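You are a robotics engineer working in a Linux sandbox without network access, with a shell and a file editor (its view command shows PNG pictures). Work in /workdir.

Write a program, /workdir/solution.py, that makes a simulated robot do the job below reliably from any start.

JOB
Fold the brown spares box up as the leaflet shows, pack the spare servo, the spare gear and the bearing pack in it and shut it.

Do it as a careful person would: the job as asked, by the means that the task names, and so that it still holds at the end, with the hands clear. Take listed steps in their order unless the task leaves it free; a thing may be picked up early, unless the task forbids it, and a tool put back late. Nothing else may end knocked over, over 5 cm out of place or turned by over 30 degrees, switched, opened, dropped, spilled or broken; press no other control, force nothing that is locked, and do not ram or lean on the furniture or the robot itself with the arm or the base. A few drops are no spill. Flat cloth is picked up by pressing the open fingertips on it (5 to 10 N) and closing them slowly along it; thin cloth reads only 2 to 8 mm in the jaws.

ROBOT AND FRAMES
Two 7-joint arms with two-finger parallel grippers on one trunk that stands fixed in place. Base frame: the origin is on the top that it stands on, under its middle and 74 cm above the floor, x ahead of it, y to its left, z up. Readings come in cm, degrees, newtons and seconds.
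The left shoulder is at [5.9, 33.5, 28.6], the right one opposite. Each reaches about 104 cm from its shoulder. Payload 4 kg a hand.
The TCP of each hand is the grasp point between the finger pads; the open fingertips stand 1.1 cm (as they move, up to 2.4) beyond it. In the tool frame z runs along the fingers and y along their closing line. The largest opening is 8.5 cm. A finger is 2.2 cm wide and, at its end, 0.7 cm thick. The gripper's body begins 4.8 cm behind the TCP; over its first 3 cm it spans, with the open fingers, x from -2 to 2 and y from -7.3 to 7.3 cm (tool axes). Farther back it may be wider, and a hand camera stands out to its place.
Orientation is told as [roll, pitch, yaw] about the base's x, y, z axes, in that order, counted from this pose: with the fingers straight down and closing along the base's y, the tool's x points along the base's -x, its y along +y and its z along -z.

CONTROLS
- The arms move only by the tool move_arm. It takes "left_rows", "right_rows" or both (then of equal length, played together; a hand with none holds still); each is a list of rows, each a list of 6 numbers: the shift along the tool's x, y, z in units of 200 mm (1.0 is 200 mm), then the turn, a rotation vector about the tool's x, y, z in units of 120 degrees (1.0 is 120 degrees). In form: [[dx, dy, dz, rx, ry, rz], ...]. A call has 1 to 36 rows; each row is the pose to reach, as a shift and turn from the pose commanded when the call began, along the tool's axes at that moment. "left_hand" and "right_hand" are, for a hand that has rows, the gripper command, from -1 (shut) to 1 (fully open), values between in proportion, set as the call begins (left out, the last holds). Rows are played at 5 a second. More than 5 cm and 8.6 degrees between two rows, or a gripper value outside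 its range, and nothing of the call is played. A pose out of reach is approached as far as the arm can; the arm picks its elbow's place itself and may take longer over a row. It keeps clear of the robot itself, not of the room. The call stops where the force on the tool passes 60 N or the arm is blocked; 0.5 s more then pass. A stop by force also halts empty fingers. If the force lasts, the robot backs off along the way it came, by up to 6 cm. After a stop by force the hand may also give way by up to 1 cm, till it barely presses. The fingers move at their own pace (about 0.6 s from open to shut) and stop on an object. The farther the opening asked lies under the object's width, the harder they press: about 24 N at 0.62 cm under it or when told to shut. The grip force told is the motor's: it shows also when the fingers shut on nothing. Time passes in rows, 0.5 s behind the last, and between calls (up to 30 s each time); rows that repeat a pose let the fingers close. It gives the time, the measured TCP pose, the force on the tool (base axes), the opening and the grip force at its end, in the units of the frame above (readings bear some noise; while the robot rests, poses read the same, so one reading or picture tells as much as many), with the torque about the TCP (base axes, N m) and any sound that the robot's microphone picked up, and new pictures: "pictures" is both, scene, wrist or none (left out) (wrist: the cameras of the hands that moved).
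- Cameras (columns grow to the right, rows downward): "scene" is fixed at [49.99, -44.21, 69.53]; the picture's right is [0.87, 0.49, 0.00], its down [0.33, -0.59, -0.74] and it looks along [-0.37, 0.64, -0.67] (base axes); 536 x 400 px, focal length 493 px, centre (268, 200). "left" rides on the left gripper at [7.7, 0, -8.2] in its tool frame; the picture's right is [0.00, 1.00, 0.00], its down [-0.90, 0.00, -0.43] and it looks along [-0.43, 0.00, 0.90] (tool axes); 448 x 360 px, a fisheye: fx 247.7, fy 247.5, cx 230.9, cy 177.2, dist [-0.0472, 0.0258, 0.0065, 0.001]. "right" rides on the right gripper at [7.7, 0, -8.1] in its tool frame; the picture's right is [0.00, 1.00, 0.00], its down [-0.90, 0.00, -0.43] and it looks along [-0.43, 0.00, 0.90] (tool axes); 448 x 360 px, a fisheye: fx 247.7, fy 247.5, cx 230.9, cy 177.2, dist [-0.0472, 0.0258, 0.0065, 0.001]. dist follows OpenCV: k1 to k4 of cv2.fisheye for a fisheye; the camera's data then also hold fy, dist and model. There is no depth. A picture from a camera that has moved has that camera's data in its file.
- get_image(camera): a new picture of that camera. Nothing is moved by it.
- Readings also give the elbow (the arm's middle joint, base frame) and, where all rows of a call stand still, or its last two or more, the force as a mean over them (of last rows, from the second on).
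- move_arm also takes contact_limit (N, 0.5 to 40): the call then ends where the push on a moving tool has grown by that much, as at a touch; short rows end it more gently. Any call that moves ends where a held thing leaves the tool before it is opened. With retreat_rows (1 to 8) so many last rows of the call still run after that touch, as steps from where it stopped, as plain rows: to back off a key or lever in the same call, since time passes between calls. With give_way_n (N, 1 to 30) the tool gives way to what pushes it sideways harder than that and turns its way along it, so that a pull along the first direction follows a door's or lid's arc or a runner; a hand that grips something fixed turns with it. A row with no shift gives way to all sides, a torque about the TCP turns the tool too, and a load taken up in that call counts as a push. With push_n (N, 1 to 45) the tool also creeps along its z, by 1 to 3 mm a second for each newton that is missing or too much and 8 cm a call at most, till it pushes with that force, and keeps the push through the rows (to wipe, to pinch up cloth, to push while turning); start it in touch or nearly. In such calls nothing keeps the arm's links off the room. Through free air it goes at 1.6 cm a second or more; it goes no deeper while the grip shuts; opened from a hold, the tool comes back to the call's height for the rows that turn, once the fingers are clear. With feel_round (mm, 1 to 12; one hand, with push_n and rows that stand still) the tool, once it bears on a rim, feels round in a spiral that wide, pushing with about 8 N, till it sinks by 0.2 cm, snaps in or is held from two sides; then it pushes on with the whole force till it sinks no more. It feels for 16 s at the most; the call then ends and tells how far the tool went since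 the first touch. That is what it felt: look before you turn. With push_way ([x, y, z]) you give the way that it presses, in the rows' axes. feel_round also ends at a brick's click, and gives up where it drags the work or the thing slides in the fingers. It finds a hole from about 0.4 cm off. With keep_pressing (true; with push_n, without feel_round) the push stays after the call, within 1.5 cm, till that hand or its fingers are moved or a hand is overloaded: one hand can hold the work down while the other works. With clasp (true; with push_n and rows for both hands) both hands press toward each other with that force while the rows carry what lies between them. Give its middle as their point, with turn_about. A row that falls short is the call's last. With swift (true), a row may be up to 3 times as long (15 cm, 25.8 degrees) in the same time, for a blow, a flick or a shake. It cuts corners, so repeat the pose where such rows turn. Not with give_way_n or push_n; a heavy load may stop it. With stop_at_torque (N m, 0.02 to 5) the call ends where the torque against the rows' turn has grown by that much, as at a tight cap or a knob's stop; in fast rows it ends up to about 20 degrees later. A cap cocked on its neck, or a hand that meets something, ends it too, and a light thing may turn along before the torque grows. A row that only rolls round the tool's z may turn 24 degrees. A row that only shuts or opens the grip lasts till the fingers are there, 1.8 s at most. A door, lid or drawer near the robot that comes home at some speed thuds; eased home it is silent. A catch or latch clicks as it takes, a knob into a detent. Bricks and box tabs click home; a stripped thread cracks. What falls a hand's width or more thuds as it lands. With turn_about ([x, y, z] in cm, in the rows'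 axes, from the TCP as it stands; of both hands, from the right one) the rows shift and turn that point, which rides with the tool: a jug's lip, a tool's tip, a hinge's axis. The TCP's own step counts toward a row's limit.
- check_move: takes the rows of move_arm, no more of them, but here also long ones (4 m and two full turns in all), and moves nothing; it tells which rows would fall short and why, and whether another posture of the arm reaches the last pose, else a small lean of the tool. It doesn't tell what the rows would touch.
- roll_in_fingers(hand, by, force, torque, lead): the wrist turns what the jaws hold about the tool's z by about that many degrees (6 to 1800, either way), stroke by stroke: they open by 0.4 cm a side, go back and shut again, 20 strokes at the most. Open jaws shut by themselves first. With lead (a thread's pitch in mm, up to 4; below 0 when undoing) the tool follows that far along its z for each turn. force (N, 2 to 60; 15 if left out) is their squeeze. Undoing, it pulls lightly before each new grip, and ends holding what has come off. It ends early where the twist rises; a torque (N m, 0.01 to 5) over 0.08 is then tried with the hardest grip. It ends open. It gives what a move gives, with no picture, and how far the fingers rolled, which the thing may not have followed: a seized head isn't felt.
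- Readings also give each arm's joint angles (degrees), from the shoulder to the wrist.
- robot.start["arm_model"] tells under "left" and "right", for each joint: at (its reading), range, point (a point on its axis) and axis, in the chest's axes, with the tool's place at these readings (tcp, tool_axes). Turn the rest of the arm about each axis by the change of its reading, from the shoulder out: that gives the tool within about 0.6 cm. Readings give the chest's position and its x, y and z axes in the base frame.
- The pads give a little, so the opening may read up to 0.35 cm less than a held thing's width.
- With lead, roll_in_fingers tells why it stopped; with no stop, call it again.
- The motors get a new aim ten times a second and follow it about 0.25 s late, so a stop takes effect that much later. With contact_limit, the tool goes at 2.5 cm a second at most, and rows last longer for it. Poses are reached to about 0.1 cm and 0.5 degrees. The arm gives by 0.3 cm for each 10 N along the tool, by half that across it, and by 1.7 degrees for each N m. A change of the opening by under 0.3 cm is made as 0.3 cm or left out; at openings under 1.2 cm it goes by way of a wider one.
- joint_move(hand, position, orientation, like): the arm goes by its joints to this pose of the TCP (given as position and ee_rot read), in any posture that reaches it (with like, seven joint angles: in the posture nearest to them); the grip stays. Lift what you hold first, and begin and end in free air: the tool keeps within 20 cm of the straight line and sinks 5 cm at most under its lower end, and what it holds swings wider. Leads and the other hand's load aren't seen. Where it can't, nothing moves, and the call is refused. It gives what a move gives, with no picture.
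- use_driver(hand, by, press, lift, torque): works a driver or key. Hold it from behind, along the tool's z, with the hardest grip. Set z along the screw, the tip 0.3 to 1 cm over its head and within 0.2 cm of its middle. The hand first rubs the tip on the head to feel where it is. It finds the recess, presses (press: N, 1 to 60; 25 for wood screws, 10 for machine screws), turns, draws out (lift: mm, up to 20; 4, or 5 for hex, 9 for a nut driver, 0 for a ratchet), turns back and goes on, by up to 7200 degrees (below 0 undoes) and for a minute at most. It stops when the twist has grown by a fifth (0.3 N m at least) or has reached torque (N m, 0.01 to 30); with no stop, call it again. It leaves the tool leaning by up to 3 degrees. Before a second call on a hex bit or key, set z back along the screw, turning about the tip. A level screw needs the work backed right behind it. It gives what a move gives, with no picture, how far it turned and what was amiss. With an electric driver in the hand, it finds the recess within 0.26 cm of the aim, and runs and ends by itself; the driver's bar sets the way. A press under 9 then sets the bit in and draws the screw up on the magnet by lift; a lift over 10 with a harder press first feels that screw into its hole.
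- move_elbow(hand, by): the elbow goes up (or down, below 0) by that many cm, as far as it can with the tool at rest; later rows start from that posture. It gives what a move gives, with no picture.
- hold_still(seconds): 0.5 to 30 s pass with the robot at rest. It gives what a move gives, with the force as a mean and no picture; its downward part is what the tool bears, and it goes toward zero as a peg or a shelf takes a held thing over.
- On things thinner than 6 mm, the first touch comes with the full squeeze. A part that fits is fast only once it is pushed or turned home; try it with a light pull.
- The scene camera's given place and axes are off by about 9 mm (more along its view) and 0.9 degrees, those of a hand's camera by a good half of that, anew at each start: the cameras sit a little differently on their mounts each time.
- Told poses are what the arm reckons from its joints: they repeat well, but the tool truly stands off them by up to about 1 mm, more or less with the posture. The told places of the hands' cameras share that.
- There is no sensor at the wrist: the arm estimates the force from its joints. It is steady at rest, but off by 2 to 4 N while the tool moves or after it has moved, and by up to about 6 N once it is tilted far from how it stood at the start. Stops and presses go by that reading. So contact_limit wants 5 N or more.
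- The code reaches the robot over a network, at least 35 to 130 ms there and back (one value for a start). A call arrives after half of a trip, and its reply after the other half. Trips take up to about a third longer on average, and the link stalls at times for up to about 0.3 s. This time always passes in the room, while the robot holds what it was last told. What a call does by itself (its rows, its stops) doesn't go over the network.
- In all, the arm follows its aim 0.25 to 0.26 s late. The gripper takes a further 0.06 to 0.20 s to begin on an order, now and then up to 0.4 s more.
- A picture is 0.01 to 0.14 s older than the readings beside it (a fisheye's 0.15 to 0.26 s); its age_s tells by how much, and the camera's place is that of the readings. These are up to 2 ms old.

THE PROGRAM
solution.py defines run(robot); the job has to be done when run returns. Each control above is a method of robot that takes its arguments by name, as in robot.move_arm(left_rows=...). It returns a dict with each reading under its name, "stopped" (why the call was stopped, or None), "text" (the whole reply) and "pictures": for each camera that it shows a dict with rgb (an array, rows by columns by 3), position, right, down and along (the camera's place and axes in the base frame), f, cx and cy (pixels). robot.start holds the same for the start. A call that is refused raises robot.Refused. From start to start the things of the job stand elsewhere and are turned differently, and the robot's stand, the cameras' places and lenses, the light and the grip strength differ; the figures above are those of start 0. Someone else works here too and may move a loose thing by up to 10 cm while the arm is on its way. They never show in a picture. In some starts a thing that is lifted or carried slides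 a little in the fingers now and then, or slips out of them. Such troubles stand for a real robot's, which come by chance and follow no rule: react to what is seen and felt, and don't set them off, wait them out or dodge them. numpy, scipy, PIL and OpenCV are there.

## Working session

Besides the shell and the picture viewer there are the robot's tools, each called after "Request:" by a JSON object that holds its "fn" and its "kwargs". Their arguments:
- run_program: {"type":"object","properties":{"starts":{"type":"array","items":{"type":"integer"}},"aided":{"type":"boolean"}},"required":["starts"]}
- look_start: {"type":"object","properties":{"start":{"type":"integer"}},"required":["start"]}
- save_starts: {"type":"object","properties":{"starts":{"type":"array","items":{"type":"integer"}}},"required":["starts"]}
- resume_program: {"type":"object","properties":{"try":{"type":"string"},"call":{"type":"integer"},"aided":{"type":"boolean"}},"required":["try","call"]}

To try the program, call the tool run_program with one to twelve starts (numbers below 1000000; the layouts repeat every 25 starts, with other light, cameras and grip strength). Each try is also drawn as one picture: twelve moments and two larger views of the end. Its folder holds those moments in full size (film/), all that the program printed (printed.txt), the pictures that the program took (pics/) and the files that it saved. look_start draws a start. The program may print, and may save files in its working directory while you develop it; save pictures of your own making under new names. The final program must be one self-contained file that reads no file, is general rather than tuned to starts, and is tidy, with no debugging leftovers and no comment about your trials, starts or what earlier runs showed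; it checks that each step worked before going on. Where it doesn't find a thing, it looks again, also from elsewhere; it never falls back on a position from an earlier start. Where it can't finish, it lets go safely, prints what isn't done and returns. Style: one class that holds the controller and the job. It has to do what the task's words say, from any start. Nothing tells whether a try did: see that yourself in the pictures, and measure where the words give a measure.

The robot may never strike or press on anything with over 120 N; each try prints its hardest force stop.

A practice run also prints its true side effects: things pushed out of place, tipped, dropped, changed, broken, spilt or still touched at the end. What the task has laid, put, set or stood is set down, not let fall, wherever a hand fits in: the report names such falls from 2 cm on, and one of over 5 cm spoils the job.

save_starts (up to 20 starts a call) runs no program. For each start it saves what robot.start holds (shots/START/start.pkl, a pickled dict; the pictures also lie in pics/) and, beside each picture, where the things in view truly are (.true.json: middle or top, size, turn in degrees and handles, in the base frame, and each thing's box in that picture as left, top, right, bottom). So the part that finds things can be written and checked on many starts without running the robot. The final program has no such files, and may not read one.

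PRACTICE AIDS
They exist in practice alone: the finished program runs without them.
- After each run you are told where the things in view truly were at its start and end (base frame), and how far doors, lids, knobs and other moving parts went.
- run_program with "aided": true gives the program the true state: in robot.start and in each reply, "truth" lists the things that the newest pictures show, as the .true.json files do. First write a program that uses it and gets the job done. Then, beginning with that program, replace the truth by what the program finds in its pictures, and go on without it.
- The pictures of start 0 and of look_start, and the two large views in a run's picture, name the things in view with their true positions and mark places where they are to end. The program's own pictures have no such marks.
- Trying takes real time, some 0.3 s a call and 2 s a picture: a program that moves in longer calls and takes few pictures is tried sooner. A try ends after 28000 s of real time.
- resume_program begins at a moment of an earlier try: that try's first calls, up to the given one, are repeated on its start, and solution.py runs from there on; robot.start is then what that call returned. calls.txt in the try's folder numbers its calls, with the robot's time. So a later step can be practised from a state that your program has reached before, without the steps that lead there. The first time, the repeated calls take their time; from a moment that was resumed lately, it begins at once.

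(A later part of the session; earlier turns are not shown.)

```bash
cd /workdir && wc -l src/*.py && cat src/a_geom.py
```

```text
   307 src/a_geom.py
   299 src/b_moves.py
   419 src/b_vision.py
   285 src/c_ctrl.py
   174 src/d_plan.py
   130 src/e_see.py
   384 src/f_job.py
    26 src/g_end.py
  2024 total
"""Fold the spares box, pack the servo, the gear and the bearing pack in it, and shut it.

Lengths are in cm, angles in degrees, forces in newtons.  The box frame has its origin under the
middle of the box's floor, x toward the right side wall, y toward the lid and z up.
"""
from types import SimpleNamespace

import cv2
import numpy as np
from scipy.ndimage import map_coordinates
from scipy.optimize import least_squares
from scipy.spatial.distance import cdist
from scipy.spatial.transform import Rotation

HANDS = ("left", "right")
CAMERAS = (*HANDS, "scene")
OTHER = {"left": "right", "right": "left"}
X, Y, Z = np.eye(3)

# ------------------------------------------------------------------------------------ the robot
TOOL_DOWN = np.diag([-1.0, 1.0, -1.0])
SHOULDER = {"left": np.array([6.0, 33.0, 28.58]), "right": np.array([6.0, -33.0, 28.58])}
UPPER_ARM, FOREARM, WRIST = 42.08, 31.43, 30.95
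# The arm is planned with its elbow upright, which leaves six joints.
JOINT_LOW = np.array([-150.0, -40.0, 8.0, -130.0, 10.0, -165.0])
JOINT_HIGH = np.array([150.0, 120.0, 143.0, 130.0, 114.0, 165.0])
JOINT_LEVER = np.array([0.8, 0.9, 0.7, 0.4, 0.5, 0.25])    # about how far a degree of each moves the hand
JOINT_SIGN = {"left": np.array([-1, 1, 1, 1, 1, 1]), "right": np.array([1, 1, 1, -1, 1, -1])}
TIP = 2.38                                  # shut fingertips, beyond the TCP
LENS = np.array([7.7, 0.0, -8.15])          # the hand camera in the tool frame
LENS_AXES = np.array([[0.0, 1.0, 0.0], [-0.902, 0.0, -0.431], [-0.431, 0.0, 0.902]])
# The fixed parts of the robot, as capsules: one end, the other end, radius.
POSTS = [((6, 33, 0), (6, 33, 29), 5.2), ((6, -33, 0), (6, -33, 29), 5.2), ((0, 0, 0), (0, 0, 3), 5.3),
         ((-7, 0, 9.5), (5.5, 0, 9.5), 3.0), ((0, 0, 10), (-13, 0, 80), 2.0)]
FINGER_BALLS = 4                            # how many of an arm's balls are its fingers
HAND_MARGIN = (5.0, 2.5)                    # what the two arms should keep apart, and must

# How far a camera may sit off its told place and axes.
MOUNT_ERROR = {"scene": [0.7, 0.7, 1.2, 0.7, 0.7, 0.7], "left": [0.35] * 6, "right": [0.35] * 6}
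EASEL_SLOPE = 0.57                          # how far the leaflet leans back for each cm of height
TABLE_COLOUR = np.array([83.0, 128.0, 117.0])
# The level of the table top, in cells of 1 cm.
GROUND = np.stack(np.meshgrid(np.arange(-70.0, 110.0), np.arange(-110.0, 110.0), [0.0], indexing="ij"), -1)[:, :, 0]

# ------------------------------------------------------------------------------------ the items
# patch: length, width and heights of the coloured part; grips: azimuth of the jaws -> width between
# them; slot: its place on the box's floor.
ITEMS = {"spare servo": SimpleNamespace(patch=(3.6, 2.2, [2.0]), grips={90: 3.7}, slot=(-4.7, -1.5)),
         "spare gear": SimpleNamespace(patch=(5.0, 5.0, [0.0, 1.2]), grips=dict.fromkeys(range(0, 180, 30), 5.0),
                                       slot=(0.0, 3.2)),
         "bearing pack": SimpleNamespace(patch=(5.6, 4.0, [0.0, 2.1]), grips={90: 4.0, 0: 5.6}, slot=(4.7, -1.5))}
ITEM_RADIUS, ITEM_HEIGHT = 3.4, 2.0
JAW_ROOM = 2.5                              # how much wider than an item the jaws come down on it

# -------------------------------------------------------------------------------------- the box
CARD = 0.3
BRACE = np.array([0.0, 0.31, -0.951])       # the way to press on the front wall's top


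def _mirrored(outline):
    return outline + [(-x, y) for x, y in outline[::-1]]


def _panels():
    """The flat blank: name -> (parent, a point of the crease, outward direction, outline)."""
    panels = {
        "floor": (None, None, None, _mirrored([(9.65, -7.65), (9.65, 7.65)])),
        "front wall": ("floor", (0, -7.65), -Y, _mirrored([(9.8, -12.46), (9.8, -7.65)])),
        "wall top": ("front wall", (0, -12.46), -Y, _mirrored([(9.8, -13.09), (9.8, -12.46)])),
        "inner wall": ("wall top", (0, -13.09), -Y, _mirrored([(9.1, -17.7), (9.45, -13.09)])),
        "back wall": ("floor", (0, 7.65), Y, _mirrored([(9.8, 7.65), (9.8, 12.47)])),
        "lid": ("back wall", (0, 12.47), Y, _mirrored([(9.35, 12.47), (9.35, 26.79)])),
        "lid flap": ("lid", (0, 26.79), Y, _mirrored([(8.8, 26.79), (7.65, 30.7)])),
    }
    for side, s in (("right", 1), ("left", -1)):
        for name, parent, crease, outward, outline in (
                ("side", "floor", (9.65, 0), s * X, [(9.65, -7.33), (14.45, -7.33), (14.45, 7.33), (9.65, 7.33)]),
                ("front ear", side + " side", (12, -7.33), -Y,
                 [(10, -13.3), (13.3, -13.3), (14.3, -11.4), (14.3, -7.33), (10, -7.33)]),
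                ("back ear", side + " side", (12, 7.33), Y,
                 [(10, 7.33), (14.3, 7.33), (14.3, 10.8), (13.4, 12.85), (10, 12.85)]),
                ("lid wing", "lid", (9.2, 20), s * X,
                 [(9.2, 13.0), (10.8, 13.4), (12.1, 14.4), (12.95, 15.7), (13.25, 17.3), (13.25, 24.5), (9.2, 26.0)])):
            panels[f"{side} {name}"] = (parent, (s * crease[0], crease[1]), outward,
                                        [(s * x, y) for x, y in outline[::s]])
    return panels


PANELS = _panels()

# The steps of the folding, each named after its crease; those of one stage go in any order.
STAGES = [["right side", "left side"], ["right front ear", "left front ear", "right back ear", "left back ear"],
          ["inner wall"], ["front wall"], ["wall top"], ["right lid wing", "left lid wing", "lid flap"],
          ["back wall"], ["lid"]]
# The angles to which the card springs back after each step.
OUTCOME = {**{name: {name: 88.0} for name in STAGES[0]}, **{name: {name: 93.0} for name in STAGES[1]},
           "inner wall": {"inner wall": 68.0}, "front wall": {"front wall": 50.0, "inner wall": 35.0},
           "wall top": dict.fromkeys(["front wall", "wall top", "inner wall", *STAGES[0], *STAGES[1][:2]], 90.0),
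           "right lid wing": {"right lid wing": 93.0}, "left lid wing": {"left lid wing": 93.0},
           "lid flap": {"lid flap": 46.0}, "back wall": {"back wall": 39.0, "lid": 10.0},
           "lid": dict.fromkeys(["back wall", "lid", "lid flap", *STAGES[1][2:]], 90.0)}
# Those of an inner wall that has been rolled over, but whose tabs have not caught.
UNLATCHED = {"front wall": 52.0, "wall top": 39.0, "inner wall": 72.0}
# A step has worked if these creases stay at these angles or more.
ENOUGH = {**{name: {name: 78.0} for name in STAGES[0]}, **{name: {name: 82.0} for name in STAGES[1]},
          "inner wall": {"inner wall": 52.0}, "front wall": {"front wall": 35.0, "inner wall": 10.0},
          "wall top": {"front wall": 78.0, "right side": 70.0, "left side": 70.0},
          "right lid wing": {"right lid wing": 80.0}, "left lid wing": {"left lid wing": 80.0},
          "lid flap": {"lid flap": 28.0}, "back wall": {"back wall": 25.0, "lid": -10.0}, "lid": {"back wall": 80.0, "lid": 82.0}}
FAIR_COST = 8.0                             # a step that costs less is worth doing without moving the box
EDGE_GAP = 1.3                              # how far from a panel's edge the fingers come down
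# Panels that are lifted by their edge: where on the crease, their width, and how far they are overbent.
CREASES = {"right side": ((9.65, 0.0), 4.8, 151.0), "left side": ((-9.65, 0.0), 4.8, 151.0),
           "inner wall": ((0.0, -13.09), 4.61, 130.0), "lid flap": ((0.0, 26.79), 3.91, 100.0),
           "right lid wing": ((9.2, 21.0), 4.05, 159.0), "left lid wing": ((-9.2, 21.0), 4.05, 159.0)}


# ------------------------------------------------------------------------------------- geometry
def unit(v):
    v = np.asarray(v, float)
    return v / np.maximum(np.linalg.norm(v, axis=-1, keepdims=True), 1e-12)


def wrap(angle):
    return (angle + 180.0) % 360.0 - 180.0


def heading(azimuth):
    a = np.radians(azimuth)
    return np.stack([np.cos(a), np.sin(a), np.zeros_like(a)], -1)


def azimuth_of(v):
    return np.degrees(np.arctan2(v[..., 1], v[..., 0]))


def dot(a, b):
    return np.einsum("...i,...i", a, b)


def spin(axis, angle):
    """Rotation matrices about unit axes; both arguments broadcast."""
    vector = np.asarray(axis, float) * np.radians(np.asarray(angle, float))[..., None]
    return Rotation.from_rotvec(vector.reshape(-1, 3)).as_matrix().reshape(vector.shape[:-1] + (3, 3))


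def tool_turn(camera, tilt=0.0, lean=0.0):
    """Fingers down, the camera toward one azimuth, the wrist leaning by tilt toward another."""
    return spin(heading(np.asarray(lean) + 90.0), tilt) @ spin(Z, np.asarray(camera) + 180.0) @ TOOL_DOWN


def to_world(pose, points):
    """A thing's own points in the base frame; its pose is (x, y, yaw).  Both arguments broadcast."""
    (x0, y0, yaw), (x, y, z) = (np.moveaxis(np.asarray(v, float), -1, 0) for v in (pose, points))
    cos, sin = np.cos(np.radians(yaw)), np.sin(np.radians(yaw))
    return np.stack(np.broadcast_arrays(x0 + cos * x - sin * y, y0 + sin * x + cos * y, z), -1)


def to_local(pose, points):
    return (np.asarray(points, float) - [pose[0], pose[1], 0.0]) @ spin(Z, pose[2])


def fold(angles):
    """Each panel's (rotation, shift) from the flat blank into the box frame."""
    placed = {}
    for name, (parent, crease, outward, _) in PANELS.items():
        if parent is None:
            placed[name] = (np.eye(3), np.zeros(3))
            continue
        rot, shift = placed[parent]
        a = np.radians(angles.get(name, 0.0))
        turn = (np.eye(3) + np.sin(a) * (np.outer(Z, outward) - np.outer(outward, Z))
                + (np.cos(a) - 1) * (np.outer(Z, Z) + np.outer(outward, outward)))
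        pivot = np.array([*crease, CARD / 2])
        placed[name] = (rot @ turn, rot @ (pivot - turn @ pivot) + shift)
    return placed


def on_panel(angles, name, x, y, z=CARD / 2):
    """Where a point of the flat blank lies in the box frame."""
    rot, shift = fold(angles)[name]
    return rot @ [x, y, z] + shift


def card_distance(points, angles):
    """Distance from box-frame points to the nearest panel that stands off the table."""
    best = np.full(points.shape[:-1], 99.0)
    for name, (rot, shift) in fold(angles).items():
        outline = np.array(PANELS[name][3])
        if (outline @ rot[2, :2] + shift[2]).max() > 1.0:
            low, high = np.append(outline.min(0), 0.0), np.append(outline.max(0), CARD)
            flat = (points - shift) @ rot
            best = np.minimum(best, np.linalg.norm(flat - np.clip(flat, low, high), axis=-1))
    return best


def segment_distance(points, a, b):
    a, b = np.asarray(a, float), np.asarray(b, float)
    t = np.clip((points - a) @ (b - a) / ((b - a) @ (b - a)), 0.0, 1.0)
    return np.linalg.norm(points - a - t[..., None] * (b - a), axis=-1)


def arm_joints(hand, position, turn):
    """Inverse kinematics; broadcasts over poses."""
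    d = position - WRIST * turn[..., 2] - SHOULDER[hand]
    span = np.sqrt(dot(d, d))
    lift = np.arccos(np.clip((UPPER_ARM ** 2 + span ** 2 - FOREARM ** 2) / (2 * UPPER_ARM * span), -1, 1))
    bend = np.arccos(np.clip((span ** 2 - UPPER_ARM ** 2 - FOREARM ** 2) / (2 * UPPER_ARM * FOREARM), -1, 1))
    swing, pitch = np.arctan2(d[..., 1], d[..., 0]), np.arccos(d[..., 2] / span) - lift
    out = heading(np.degrees(swing))
    side = out[..., [1, 0, 2]] * [-1, 1, 0]
    sin, cos = np.sin(pitch + bend)[..., None], np.cos(pitch + bend)[..., None]
    forearm, under = sin * out + cos * Z, cos * out - sin * Z
    x, y, z = np.moveaxis(turn, -1, 0)
    return np.degrees(np.stack([swing, pitch, bend, np.arctan2(dot(side, z), dot(under, z)),
                                np.arccos(np.clip(dot(forearm, z), -1, 1)),
                                np.arctan2(-dot(forearm, y), dot(forearm, x))], -1))


def elbow_place(hand, joints):
    pitch = np.radians(joints[..., 1:2])
    return SHOULDER[hand] + UPPER_ARM * (heading(joints[..., 0]) * np.sin(pitch) + Z * np.cos(pitch))


def arm_pose(hand, joints):
    """Forward kinematics; broadcasts over joint sets."""
    forearm = spin(Z, joints[..., 0]) @ spin(Y, joints[..., 1] + joints[..., 2])
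    turn = forearm @ spin(Z, joints[..., 3]) @ spin(Y, joints[..., 4]) @ spin(Z, joints[..., 5] + 180.0)
    return elbow_place(hand, joints) + FOREARM * forearm[..., 2] + WRIST * turn[..., 2], turn


def joint_room(joints):
    return np.minimum(joints - JOINT_LOW, JOINT_HIGH - joints).min(-1)


def tip_length(opening):
    return float(np.interp(opening, [0, 2.1, 4.2, 6.4, 8.5], [TIP, 2.40, 2.21, 1.79, 1.07]))


def hand_balls(position, turn, opening=0.0):
    """The hand as balls, fingers first: centres and radii."""
    half, tip, part = opening / 2, tip_length(opening), opening / 8.5
    pairs = [(half + 0.3, tip - 1.1, 1.1), (half + 0.3, tip - 2.9, 1.15), (half + 1.4, tip - 4.9, 1.5),
             (3.2 + 3.2 * part, -4.0 - 1.6 * part, 1.5), (5.0 + 1.4 * part, -5.9 - 2.2 * part, 1.6),
             (1.0 + 1.6 * part, -5.2, 1.9), (2.0, -7.6, 2.7)]
    balls = [(0, s * y, z, r) for y, z, r in pairs for s in (1, -1)]
    balls += [(-4, 0, -10, 2.6), (8.3, 0, -9.8, 2.2), (5.3, 0, -11.5, 1.3),
              (6.3, 2.8, -15.2, 2.3), (6.3, -2.8, -15.2, 2.3), (6.3, 0, -15.2, 2.3),
              (0, 0, -12, 4.1), (0, 0, -15.5, 4.1), (0, 0, -19, 4.1), (0, 0, -23, 4.3), (0, 0, -27, 4.7),
              (0, 0, -WRIST, 5.5)]
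    balls = np.array(balls, float)
    return position[..., None, :] + balls[:, :3] @ np.swapaxes(turn, -1, -2), balls[:, 3]


def arm_balls(hand, position, turn, opening=0.0, elbow=None):
    """The hand, the forearm and the upper arm as balls."""
    centres, radii = hand_balls(position, turn, opening)
    if elbow is None:
        elbow = elbow_place(hand, arm_joints(hand, position, turn))
    wrist, elbow = centres[..., -1:, :], elbow[..., None, :]
    fore = wrist + np.linspace(0.2, 1, 5)[:, None] * (elbow - wrist)
    upper = elbow + np.linspace(0.16, 0.64, 4)[:, None] * (SHOULDER[hand] - elbow)
    return np.concatenate([centres, fore, upper], -2), np.concatenate([radii, [4.8] * 4, [6.0], [5.2] * 4])


def post_balls():
    balls = [(np.array(a) + t * (np.array(b) - a), radius) for a, b, radius in POSTS
             for t in np.linspace(0, 1, int(np.linalg.norm(np.array(b) - a) / radius) + 2)]
    return np.array([centre for centre, _ in balls]), np.array([radius for _, radius in balls])


def ball_gap(a, b):
    """The least gap between two sets of balls; leading axes broadcast."""
    square = dot(a[0], a[0])[..., :, None] + dot(b[0], b[0])[..., None, :] - 2 * a[0] @ np.swapaxes(b[0], -1, -2)
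    return (np.sqrt(np.abs(square)) - a[1][:, None] - b[1]).min((-1, -2))


def arms_gap(a, b):
    """The gap between the two arms' balls; the controller keeps the thick links farther off than the hands."""
    return ball_gap(*((centres, radii + 1.0 * (radii > 4.5)) for centres, radii in (a, b)))


def leaflet_distance(pose, points):
    """Distance to the leaflet, an easel that faces along its -y."""
    x, y, z = np.moveaxis(to_local(pose, points), -1, 0)
    before = (EASEL_SLOPE * z - y - 9.65) / np.hypot(1.0, EASEL_SLOPE)
    outside = np.stack([np.abs(x) - 21.0, np.maximum(np.maximum(y - 9.65, z - 26.5), before)], -1)
    return np.linalg.norm(np.maximum(outside, 0.0), axis=-1) + np.minimum(outside.max(-1), 0.0)


def room_distances(leaflet, walls):
    """How far each cell over GROUND is from the leaflet, the walls and the robot's posts.

    The lowest level leaves the posts out, since flat card can lie under them.
    """
    levels = []
    for z in range(80):
        points = GROUND + z * Z
        gaps = [leaflet_distance(leaflet, points), *((points - point) @ inward for point, inward in walls)]
        gaps += [segment_distance(points, a, b) - radius for a, b, radius in POSTS if z]
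        levels.append(np.min(gaps, 0).astype(np.float32))
    return np.stack(levels, -1)


def shortfall(value, wanted, least):
    """A cost that grows as a margin falls under what is wanted, and is infinite under the least."""
    return np.where(value < least, np.inf, 6.0 * np.clip((wanted - value) / (wanted - least), 0.0, 1.0) ** 2)
```

```bash
cd /workdir && cat src/b_moves.py
```

```text
# ------------------------------------------------------------------------- strokes of one hand
def make_stroke(turns, places, states, cost, openings=0.0, samples=None, touching=FINGER_BALLS + 2,
                margin=(0.8, -0.3), presses=False):
    """One movement in a thing's own frame, in those variants that keep the hand off the card.

    places[i, j] and turns[i, j] are the tool's pose for variant i at point j, and states[j] the
    creases there.  The hand's first `touching` balls are meant to meet the card; `margin` is what
    the others should keep, and must keep.  Planning looks at the points listed in `samples`, and
    wants a stiff posture for a hand that `presses` hard.
    """
    openings = np.broadcast_to(openings, len(states))
    turns = np.broadcast_to(turns if turns.ndim == 4 else turns[:, None], places.shape + (3,))
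    gaps = []
    for j, state in enumerate(states):
        centres, radii = hand_balls(places[:, j], turns[:, j], openings[j])
        gaps.append((card_distance(centres[:, touching:], state) - radii[touching:]).min(-1))
    cost = cost + shortfall(np.min(gaps, 0), *margin)
    keep = np.isfinite(cost)
    if samples is None:
        samples = [0, 0, *np.linspace(1, len(states) - 1, 5).astype(int)]
    return SimpleNamespace(turns=turns[keep], places=places[keep], cost=cost[keep], states=states,
                           openings=openings, samples=samples, presses=presses)


def leanings(cameras, tilts, leans):
    """Every combination as tool orientations, with its tilt."""
    combos = np.array([(camera, tilt, lean) for camera in cameras for tilt in tilts
                       for lean in (leans if tilt else leans[:1])], float)
    return tool_turn(*combos.T), combos[:, 1]


def on_tips(turns, tips, length=TIP):
    """The TCP's places for each orientation, such that the lowest corner of the fingertips is level with tips."""
    sag = 1.1 * np.abs(turns[:, 2, 0]) + 0.6 * np.abs(turns[:, 2, 1])
    return tips + (sag[:, None] * Z - length * turns[..., 2])[:, None]


def finger_reach(turns, normal):
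    """How far the shut fingertips stand out from their axis along a direction."""
    x, y = np.abs(turns[..., 0] @ normal), np.abs(turns[..., 1] @ normal)
    return np.maximum(1.1 * x + 0.6 * y, 0.6 * x + 1.1 * y)


def hold_stroke(states, spots):
    """Press the shut fingers on one of some spots of a flat panel."""
    turns, tilts = leanings(range(0, 360, 60), [0, 20, 35], range(0, 360, 45))
    heights = CARD + np.array([6.0, 3.0] + [0.0] * len(states))
    places = np.concatenate([on_tips(turns, [x, y, 0.0] + heights[:, None] * Z) for x, y in spots])
    return make_stroke(np.tile(turns, (len(spots), 1, 1)), places, [states[0]] * 2 + states,
                       np.tile(0.04 * np.abs(tilts - 15), len(spots)), samples=[0, -1], touching=0,
                       margin=(2.0, 0.6), presses=True)


def crease_stroke(angles, name):
    """Lift a flat panel by its edge with the shut fingers and swing it over.

    The fingers are aimed inside the edge's arc, so that they bear on the edge and friction lifts it.
    """
    hinge, length, top = CREASES[name]
    outward = PANELS[name][2]
    azimuth = azimuth_of(outward)
    turns, tilts = leanings([azimuth, azimuth + 180], [0, 12, 24, 33], [azimuth + 90, azimuth - 90])
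    swing = np.array([0, 0, 0, *np.arange(0.0, 15.0, 2.5), *np.arange(15.0, top, 5.0), top])
    radius = length - np.interp(swing, [0, 30, 75], [0.6, 0.75, 1.0])
    skin = np.interp(swing, [45, 90], [0.0, CARD / 2])
    sin, cos = np.sin(np.radians(swing)), np.cos(np.radians(swing))
    out = np.concatenate([[length + EDGE_GAP] * 2, radius * cos + skin * sin]) + 1.1
    up = np.concatenate([[6.0, 0.0], radius * sin + skin * (1 - cos)])
    tips = np.array([*hinge, 0.0]) + out[:, None] * outward + up[:, None] * Z
    return make_stroke(turns, on_tips(turns, tips), [{**angles, name: a} for a in [0, 0, *swing]], 0.15 * tilts)


def ear_stroke(angles, name):
    """Sweep an ear inward with the shut fingers, low down and near its end.

    The wrist leans only away from the crease: else the fingers would bear on the ear's top edge,
    and the side wall would fold in its stead.
    """
    side, end = (1 if name.startswith("right") else -1), PANELS[name][2]
    turns, tilts = leanings(range(0, 360, 45), [0, 15, 28], [azimuth_of(end)])
    hinge = np.array([9.75 * side, 7.33 * end[1], 1.0])
    swing = np.array([-24, -24, *np.arange(-10.0, 155.0, 10.0), 158])
    places = []
    for a in np.radians(swing):
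        along, normal = end * np.cos(a) - side * X * np.sin(a), end * np.sin(a) + side * X * np.cos(a)
        offset = finger_reach(turns, normal) + CARD / 2
        places.append(hinge + 4.2 * along + offset[:, None] * normal)
    places = on_tips(turns, np.stack(places, 1))
    places[:, 0] -= 5.5 * turns[..., 2]
    return make_stroke(turns, places, [{**angles, name: max(a, 0)} for a in swing], 0.15 * tilts)


def front_wall_stroke(angles):
    """Pinch the creased inner wall, keep it upright, and swing the front wall up by it."""
    turns, tilts = leanings([0, 180], [0, 12, 24], [0, 180])
    swing = np.array([0, *np.arange(0.0, 91.0, 6.0)])
    tips = [0.0, -7.65, 1.7] + 5.44 * spin(-X, swing) @ -Y
    tips[0] += 5.5 * Z
    states = [angles] * 2 + [{**angles, "front wall": a, "inner wall": 90 - a} for a in swing[2:]]
    return make_stroke(turns, on_tips(turns, tips), states, 0.1 * tilts, openings=[7.0] * 2 + [0.0] * (len(swing) - 2))


def roll_path(angles):
    """Push the front wall up and roll the inner wall over the ears: the fingertips' places, and the creases.

    The first six places bring the front wall up: by the inner wall where that stands upright, and by
    friction on the ridge where it has been rolled over before.
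    """
    states = [{**angles, "front wall": a} for a in np.linspace(min(angles["front wall"], 80.0), 90.0, 4)]
    if angles.get("wall top", 0.0) + angles["inner wall"] < 75:
        tips = [on_panel(state, "inner wall", 0.0, -16.2, 0.0) - 1.1 * Y for state in states]
        lead = np.array([[0.0, -2.0, 4.5], [0.0, -2.0, 0.6]])
        roll = [(-5.0, 6.8, 3, 65), (-3.0, 5.4, 6, 85), (-2.8, 4.3, 8, 95), (-3.0, 3.3, 15, 105), (-3.6, 2.6, 25, 112)]
    else:
        tips = [on_panel(state, "wall top", 0.0, -13.09, 0.0) - [0.0, 0.4, 0.3] for state in states]
        lead = np.array([[0.0, -2.0, 5.0], [0.0, -1.2, 0.2]])
        roll = [(-5.3, 5.0, 40, 85), (-4.6, 4.2, 40, 92), (-4.2, 3.3, 40, 100)]
    tips, states = [*(tips[0] + lead), *tips], [angles, angles, *states]
    for y, z, top, inner in roll + [(-4.5, 2.2, 40, 116), (-5.2, 2.1, 50, 118), (-5.9, 2.1, 56, 120)]:
        if z < tips[5][2]:
            tips.append(np.array([0.0, y, z]))
            states.append({**states[5], "wall top": top, "inner wall": inner})
    return np.array(tips), states


def roll_stroke(angles):
    tips, states = roll_path(angles)
    turns, tilts = leanings([90, -90], [0, 12, 24], [0, 180])
    return make_stroke(turns, on_tips(turns, tips), states, 0.12 * tilts, samples=[0, 0, 1, 5, 7, 9, 11, 13],
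                       presses=True)


def raise_stroke(angles):
    """Push on the lid's creased flap with the shut fingers: friction swings the back wall up."""
    swing = np.array([0, 0, 0, *np.arange(4.0, 101.0, 4.0)])
    lid = np.interp(swing, [0, 12, 40], [0.0, 6.0, 11.0])
    flap = np.interp(swing, [0, 8, 40], [88.0, 85.0, 68.0])
    states = [{**angles, "back wall": s - a, "lid": a, "lid flap": b} for s, a, b in zip(swing, lid, flap)]
    tips = np.array([on_panel(state, "lid flap", 0.0, 29.0, 0.0) for state in states]) + 1.1 * Y
    tips[:2] += [[0.0, 4.0, 5.0], [0.0, 4.0, 0.0]]
    states[:2] = [angles, angles]
    turns, tilts = leanings([90, -90], [0, 12, 24], [0, 180])
    return make_stroke(turns, on_tips(turns, tips), states, 0.1 * tilts)


def shut_strokes(angles):
    """Shut the lid with two hands, point for point in step; `phases` names each point's part.

    The rear hand pushes the lid over while the front hand braces the front wall.  The front hand then
    takes the lid by its flap, the rear hand goes behind the back wall as a stop, and the front hand
    tucks the flap in and presses the lid home.
    """
    def state(lid, flap):
        return {**angles, "back wall": 90.0, "lid": lid, "lid flap": flap}

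    def behind(creases):
        if creases["back wall"] + creases["lid"] < 90:
            return on_panel(creases, "lid", 0.0, 26.94, 0.0) - 2.9 * Z
        return on_panel(creases, "lid", 0.0, 24.0, 0.0)

    def on_flap(lid, flap):
        return on_panel(state(lid, flap), "lid flap", 0.0, 28.9, 0.0)

    def add(phase, creases, rear=None, front=None, tilt=None):
        """Add a point, at which all that is left out stays as it was."""
        point = [phase, creases, rear, front, tilt]
        line.append([line[-1][n] if part is None else part for n, part in enumerate(point)])

    line, brace = [], np.array([0.0, -7.9, 5.1])
    start = behind({**angles, "back wall": angles["back wall"] - 15})
    add("hover", angles, start + 6 * Z, brace - 6 * BRACE, 28.0)
    add("brace", angles, front=brace)
    add("push", angles, rear=start)
    for swing in np.linspace(angles["back wall"] + angles["lid"], 151.0, 24):
        pushed = {**angles, "back wall": min(swing - 10.0, 90.0), "lid": max(swing - 90.0, 10.0)}
        add("push", pushed, rear=behind(pushed))
    held, slid = state(57.0, angles["lid flap"]), behind(pushed) + [0, 2.6, -1.5]
    add("push", held, rear=slid)
    for point in (brace + [0, -1, 1.5], brace + [0, -3.5, 3.5]):
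        add("unbrace", held, front=point)
    for point in (brace + [0, -4, 8.5], on_flap(60, 44) + [0, -2, 2.5]):
        add("reach", held, front=point, tilt=20.0)
    for lid, flap in ((60, 44), (62, 55), (64, 64)):
        add("take", state(lid, flap), front=on_flap(lid, flap))
    for point in (slid + [0, 2, 3], [0, 10, 12], [0, 9, 3.8], [0, 7.75, 3.8]):
        add("stop", state(64, 64), rear=point)
    for lid, flap, tilt in ((64, 70, 20), (65, 80, 20), (66, 90, 20), (68, 100, 20), (69, 108, 20), (72, 110, 20),
                            (75, 110, 18), (77, 106, 13), (78.5, 103, 8), (79.7, 100, 6)):
        add("tuck", state(lid, flap), front=on_flap(lid, flap), tilt=tilt)
    tucked, last = state(79.0, 95.0), line[-1][3]
    add("leave", tucked, front=last + [0, -1.2, 0.1])
    for point in (last + [0, -3, 1.2], [0, -9, 11], [0, -3, 11], [0, -3, 8.5]):
        add("over", tucked, front=point, tilt=20.0)
    add("press", state(90.0, 90.0), front=[0, -3, 5.3])
    phases, states, rear, front, front_tilts = zip(*line)
    phases = np.array(phases)
    samples = [0, 1, 2, 12, 20, *np.flatnonzero(phases[1:] != phases[:-1])[2:], -1]

    turns, tilts = leanings([90, -90], [0, 15, 27], [0, 180, 90])
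    edge = 1.1 * np.sign(turns[..., 1:2, 0]) * turns[..., 0]
    rear = make_stroke(turns, np.array(rear) + (edge - TIP * turns[..., 2])[:, None], states, 0.08 * tilts,
                       samples=samples, touching=FINGER_BALLS + 8)
    turns, tilts = leanings([90, -90], [0, 15, 27], [0, 180])
    turns = spin(X, front_tilts) @ turns[:, None]
    braced = np.isin(phases, ["hover", "brace", "push", "unbrace"])
    edge = np.where(braced[:, None], 0.0, 1.1) * np.sign(turns[..., 1:2, 0]) * turns[..., 0]
    front = make_stroke(turns, np.array(front) - edge - TIP * turns[..., 2], states, 0.08 * tilts,
                        samples=samples, presses=True)
    rear.phases = phases
    return rear, front


def step_strokes(name):
    """The strokes of the working and of the holding hand for a step, clear of all that is folded by then."""
    angles = {}
    for stage in STAGES[:1 + next(n for n, stage in enumerate(STAGES) if name in stage)]:
        for other in stage:
            angles.update(OUTCOME[other] if other != name else {})
    if name == "lid":
        return shut_strokes(angles)
    if name in CREASES:
        work = crease_stroke(angles, name)
        middle = np.array([0.0, 21.0 if "lid" in name else 0.0])
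        spots = middle - np.array([[0, 0], [4.5, 0], [3, 3], [3, -3]]) @ [PANELS[name][2][:2], PANELS[name][2][1::-1]]
    elif "ear" in name:
        work, spots = ear_stroke(angles, name), [(x, y) for x in (-4, 4) for y in (-3, 3, 10)]
    elif name == "back wall":
        work, spots = raise_stroke(angles), [(0, 0), (0, -2), (-3, 0), (3, 0)]
    elif name == "front wall":
        work, spots = front_wall_stroke(angles), [(0, 0), (0, 4), (-4, 3), (4, 3)]
    else:
        work, spots = roll_stroke(angles), [(0, 2.5), (0, 4.5), (-3, 4), (3, 4)]
    return work, hold_stroke([work.states[j] for j in work.samples[1:]], spots)


def make_step(name):
    """A step's two strokes, with what each pair of their variants costs for the hands being close."""
    work, hold = step_strokes(name)
    beside = np.array(hold.samples)[np.minimum(np.arange(len(work.samples)), len(hold.samples) - 1)]
    holding = hand_balls(hold.places[:, beside], hold.turns[:, beside])
    gaps = [ball_gap(hand_balls(places[work.samples], turns[work.samples], work.openings.max()), holding).min(-1)
            for places, turns in zip(work.places, work.turns)]
    crowding = shortfall(np.array(gaps), *HAND_MARGIN)
    support = [[x, y, 0.0] for x in (-6.0, 6.0) for y in {"inner wall": [-15.0], "back wall": [22.0]}.get(name, [25.0] * ("lid " in name))]
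    return SimpleNamespace(work=work, hold=hold, beside=beside, crowding=crowding, support=support,
                           least=(work.cost[:, None] + hold.cost + crowding).min())


def remaining(stages, done):
    return [rest for rest in ([name for name in stage if name not in done] for stage in stages) if rest]


def raised_sides(angles):
    return [s for s, name in ((1, "right side"), (-1, "left side")) if angles.get(name, 0.0) > 70]


def drag_stroke(spot):
    """Press the shut fingers on a spot of a thing, to drag it."""
    turns, tilts = leanings(range(0, 360, 45), [0, 20, 35], range(0, 360, 45))
    places = on_tips(turns, spot + np.array([[5.0], [0.0]]) * Z)
    return make_stroke(turns, places, [{}] * 2, 0.003 * tilts ** 2, samples=[0, 1])


def tow_stroke(angles):
    """Take hold of the box to slide it: pinch a side wall that is up, or else press on the flat floor."""
    sides = raised_sides(angles)
    if not sides:
        return drag_stroke([0.0, 6.0, CARD])
    turns, tilts = leanings([90, -90], [0, 20, 35], [90, -90])
    spots = [np.array([[9.7 * s, y, 8.0], [9.7 * s, y, 2.6]]) for s in sides for y in (-3, 0, 3)]
    return make_stroke(np.tile(turns, (len(spots), 1, 1)), np.concatenate([on_tips(turns, tips) for tips in spots]),
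                       [angles] * 2, np.tile(0.05 * tilts, len(spots)), openings=3.5, samples=[0, 1])


def grasp_stroke(name):
    """Come down on an item with the jaws about level, in the item's own frame; `widths` are the jaws' on it."""
    turns, places, cost, widths = [], [], [], []
    for azimuth, width in ITEMS[name].grips.items():
        cameras = [azimuth + 90, azimuth - 90]
        level, tilts = leanings(cameras, [0, 15, 28, 40], cameras)
        for slant in (0.0,) if name == "spare gear" else (0.0, -12.0, 12.0):
            height = 0.35 + width / 2 * np.sin(np.radians(abs(slant)))
            turns.append(spin(heading(cameras[0]), slant) @ level)
            places.append(on_tips(turns[-1], np.array([[7.5], [height]]) * Z, tip_length(width)))
            cost.append(0.003 * tilts ** 2 + 0.03 * slant ** 2 + 0.5 * width - 1.5)
            widths += [width] * len(level)
    stroke = make_stroke(np.concatenate(turns), np.concatenate(places), [{}] * 2, np.concatenate(cost),
                         openings=max(widths) + JAW_ROOM, samples=[0, 1])
    stroke.widths = np.array(widths)
    return stroke


def view_stroke(height):
    """Hold the hand camera over a spot."""
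    turns, tilts = leanings(range(0, 360, 30), [0, 25], range(0, 360, 60))
    places = height * Z - 0.65 * LENS[0] * turns[..., 0] * [1, 1, 0] - 0.7 * height * turns[..., 2] * [1, 1, 0]
    return make_stroke(turns, places[:, None], [{}], 0.06 * tilts, samples=[0])
```

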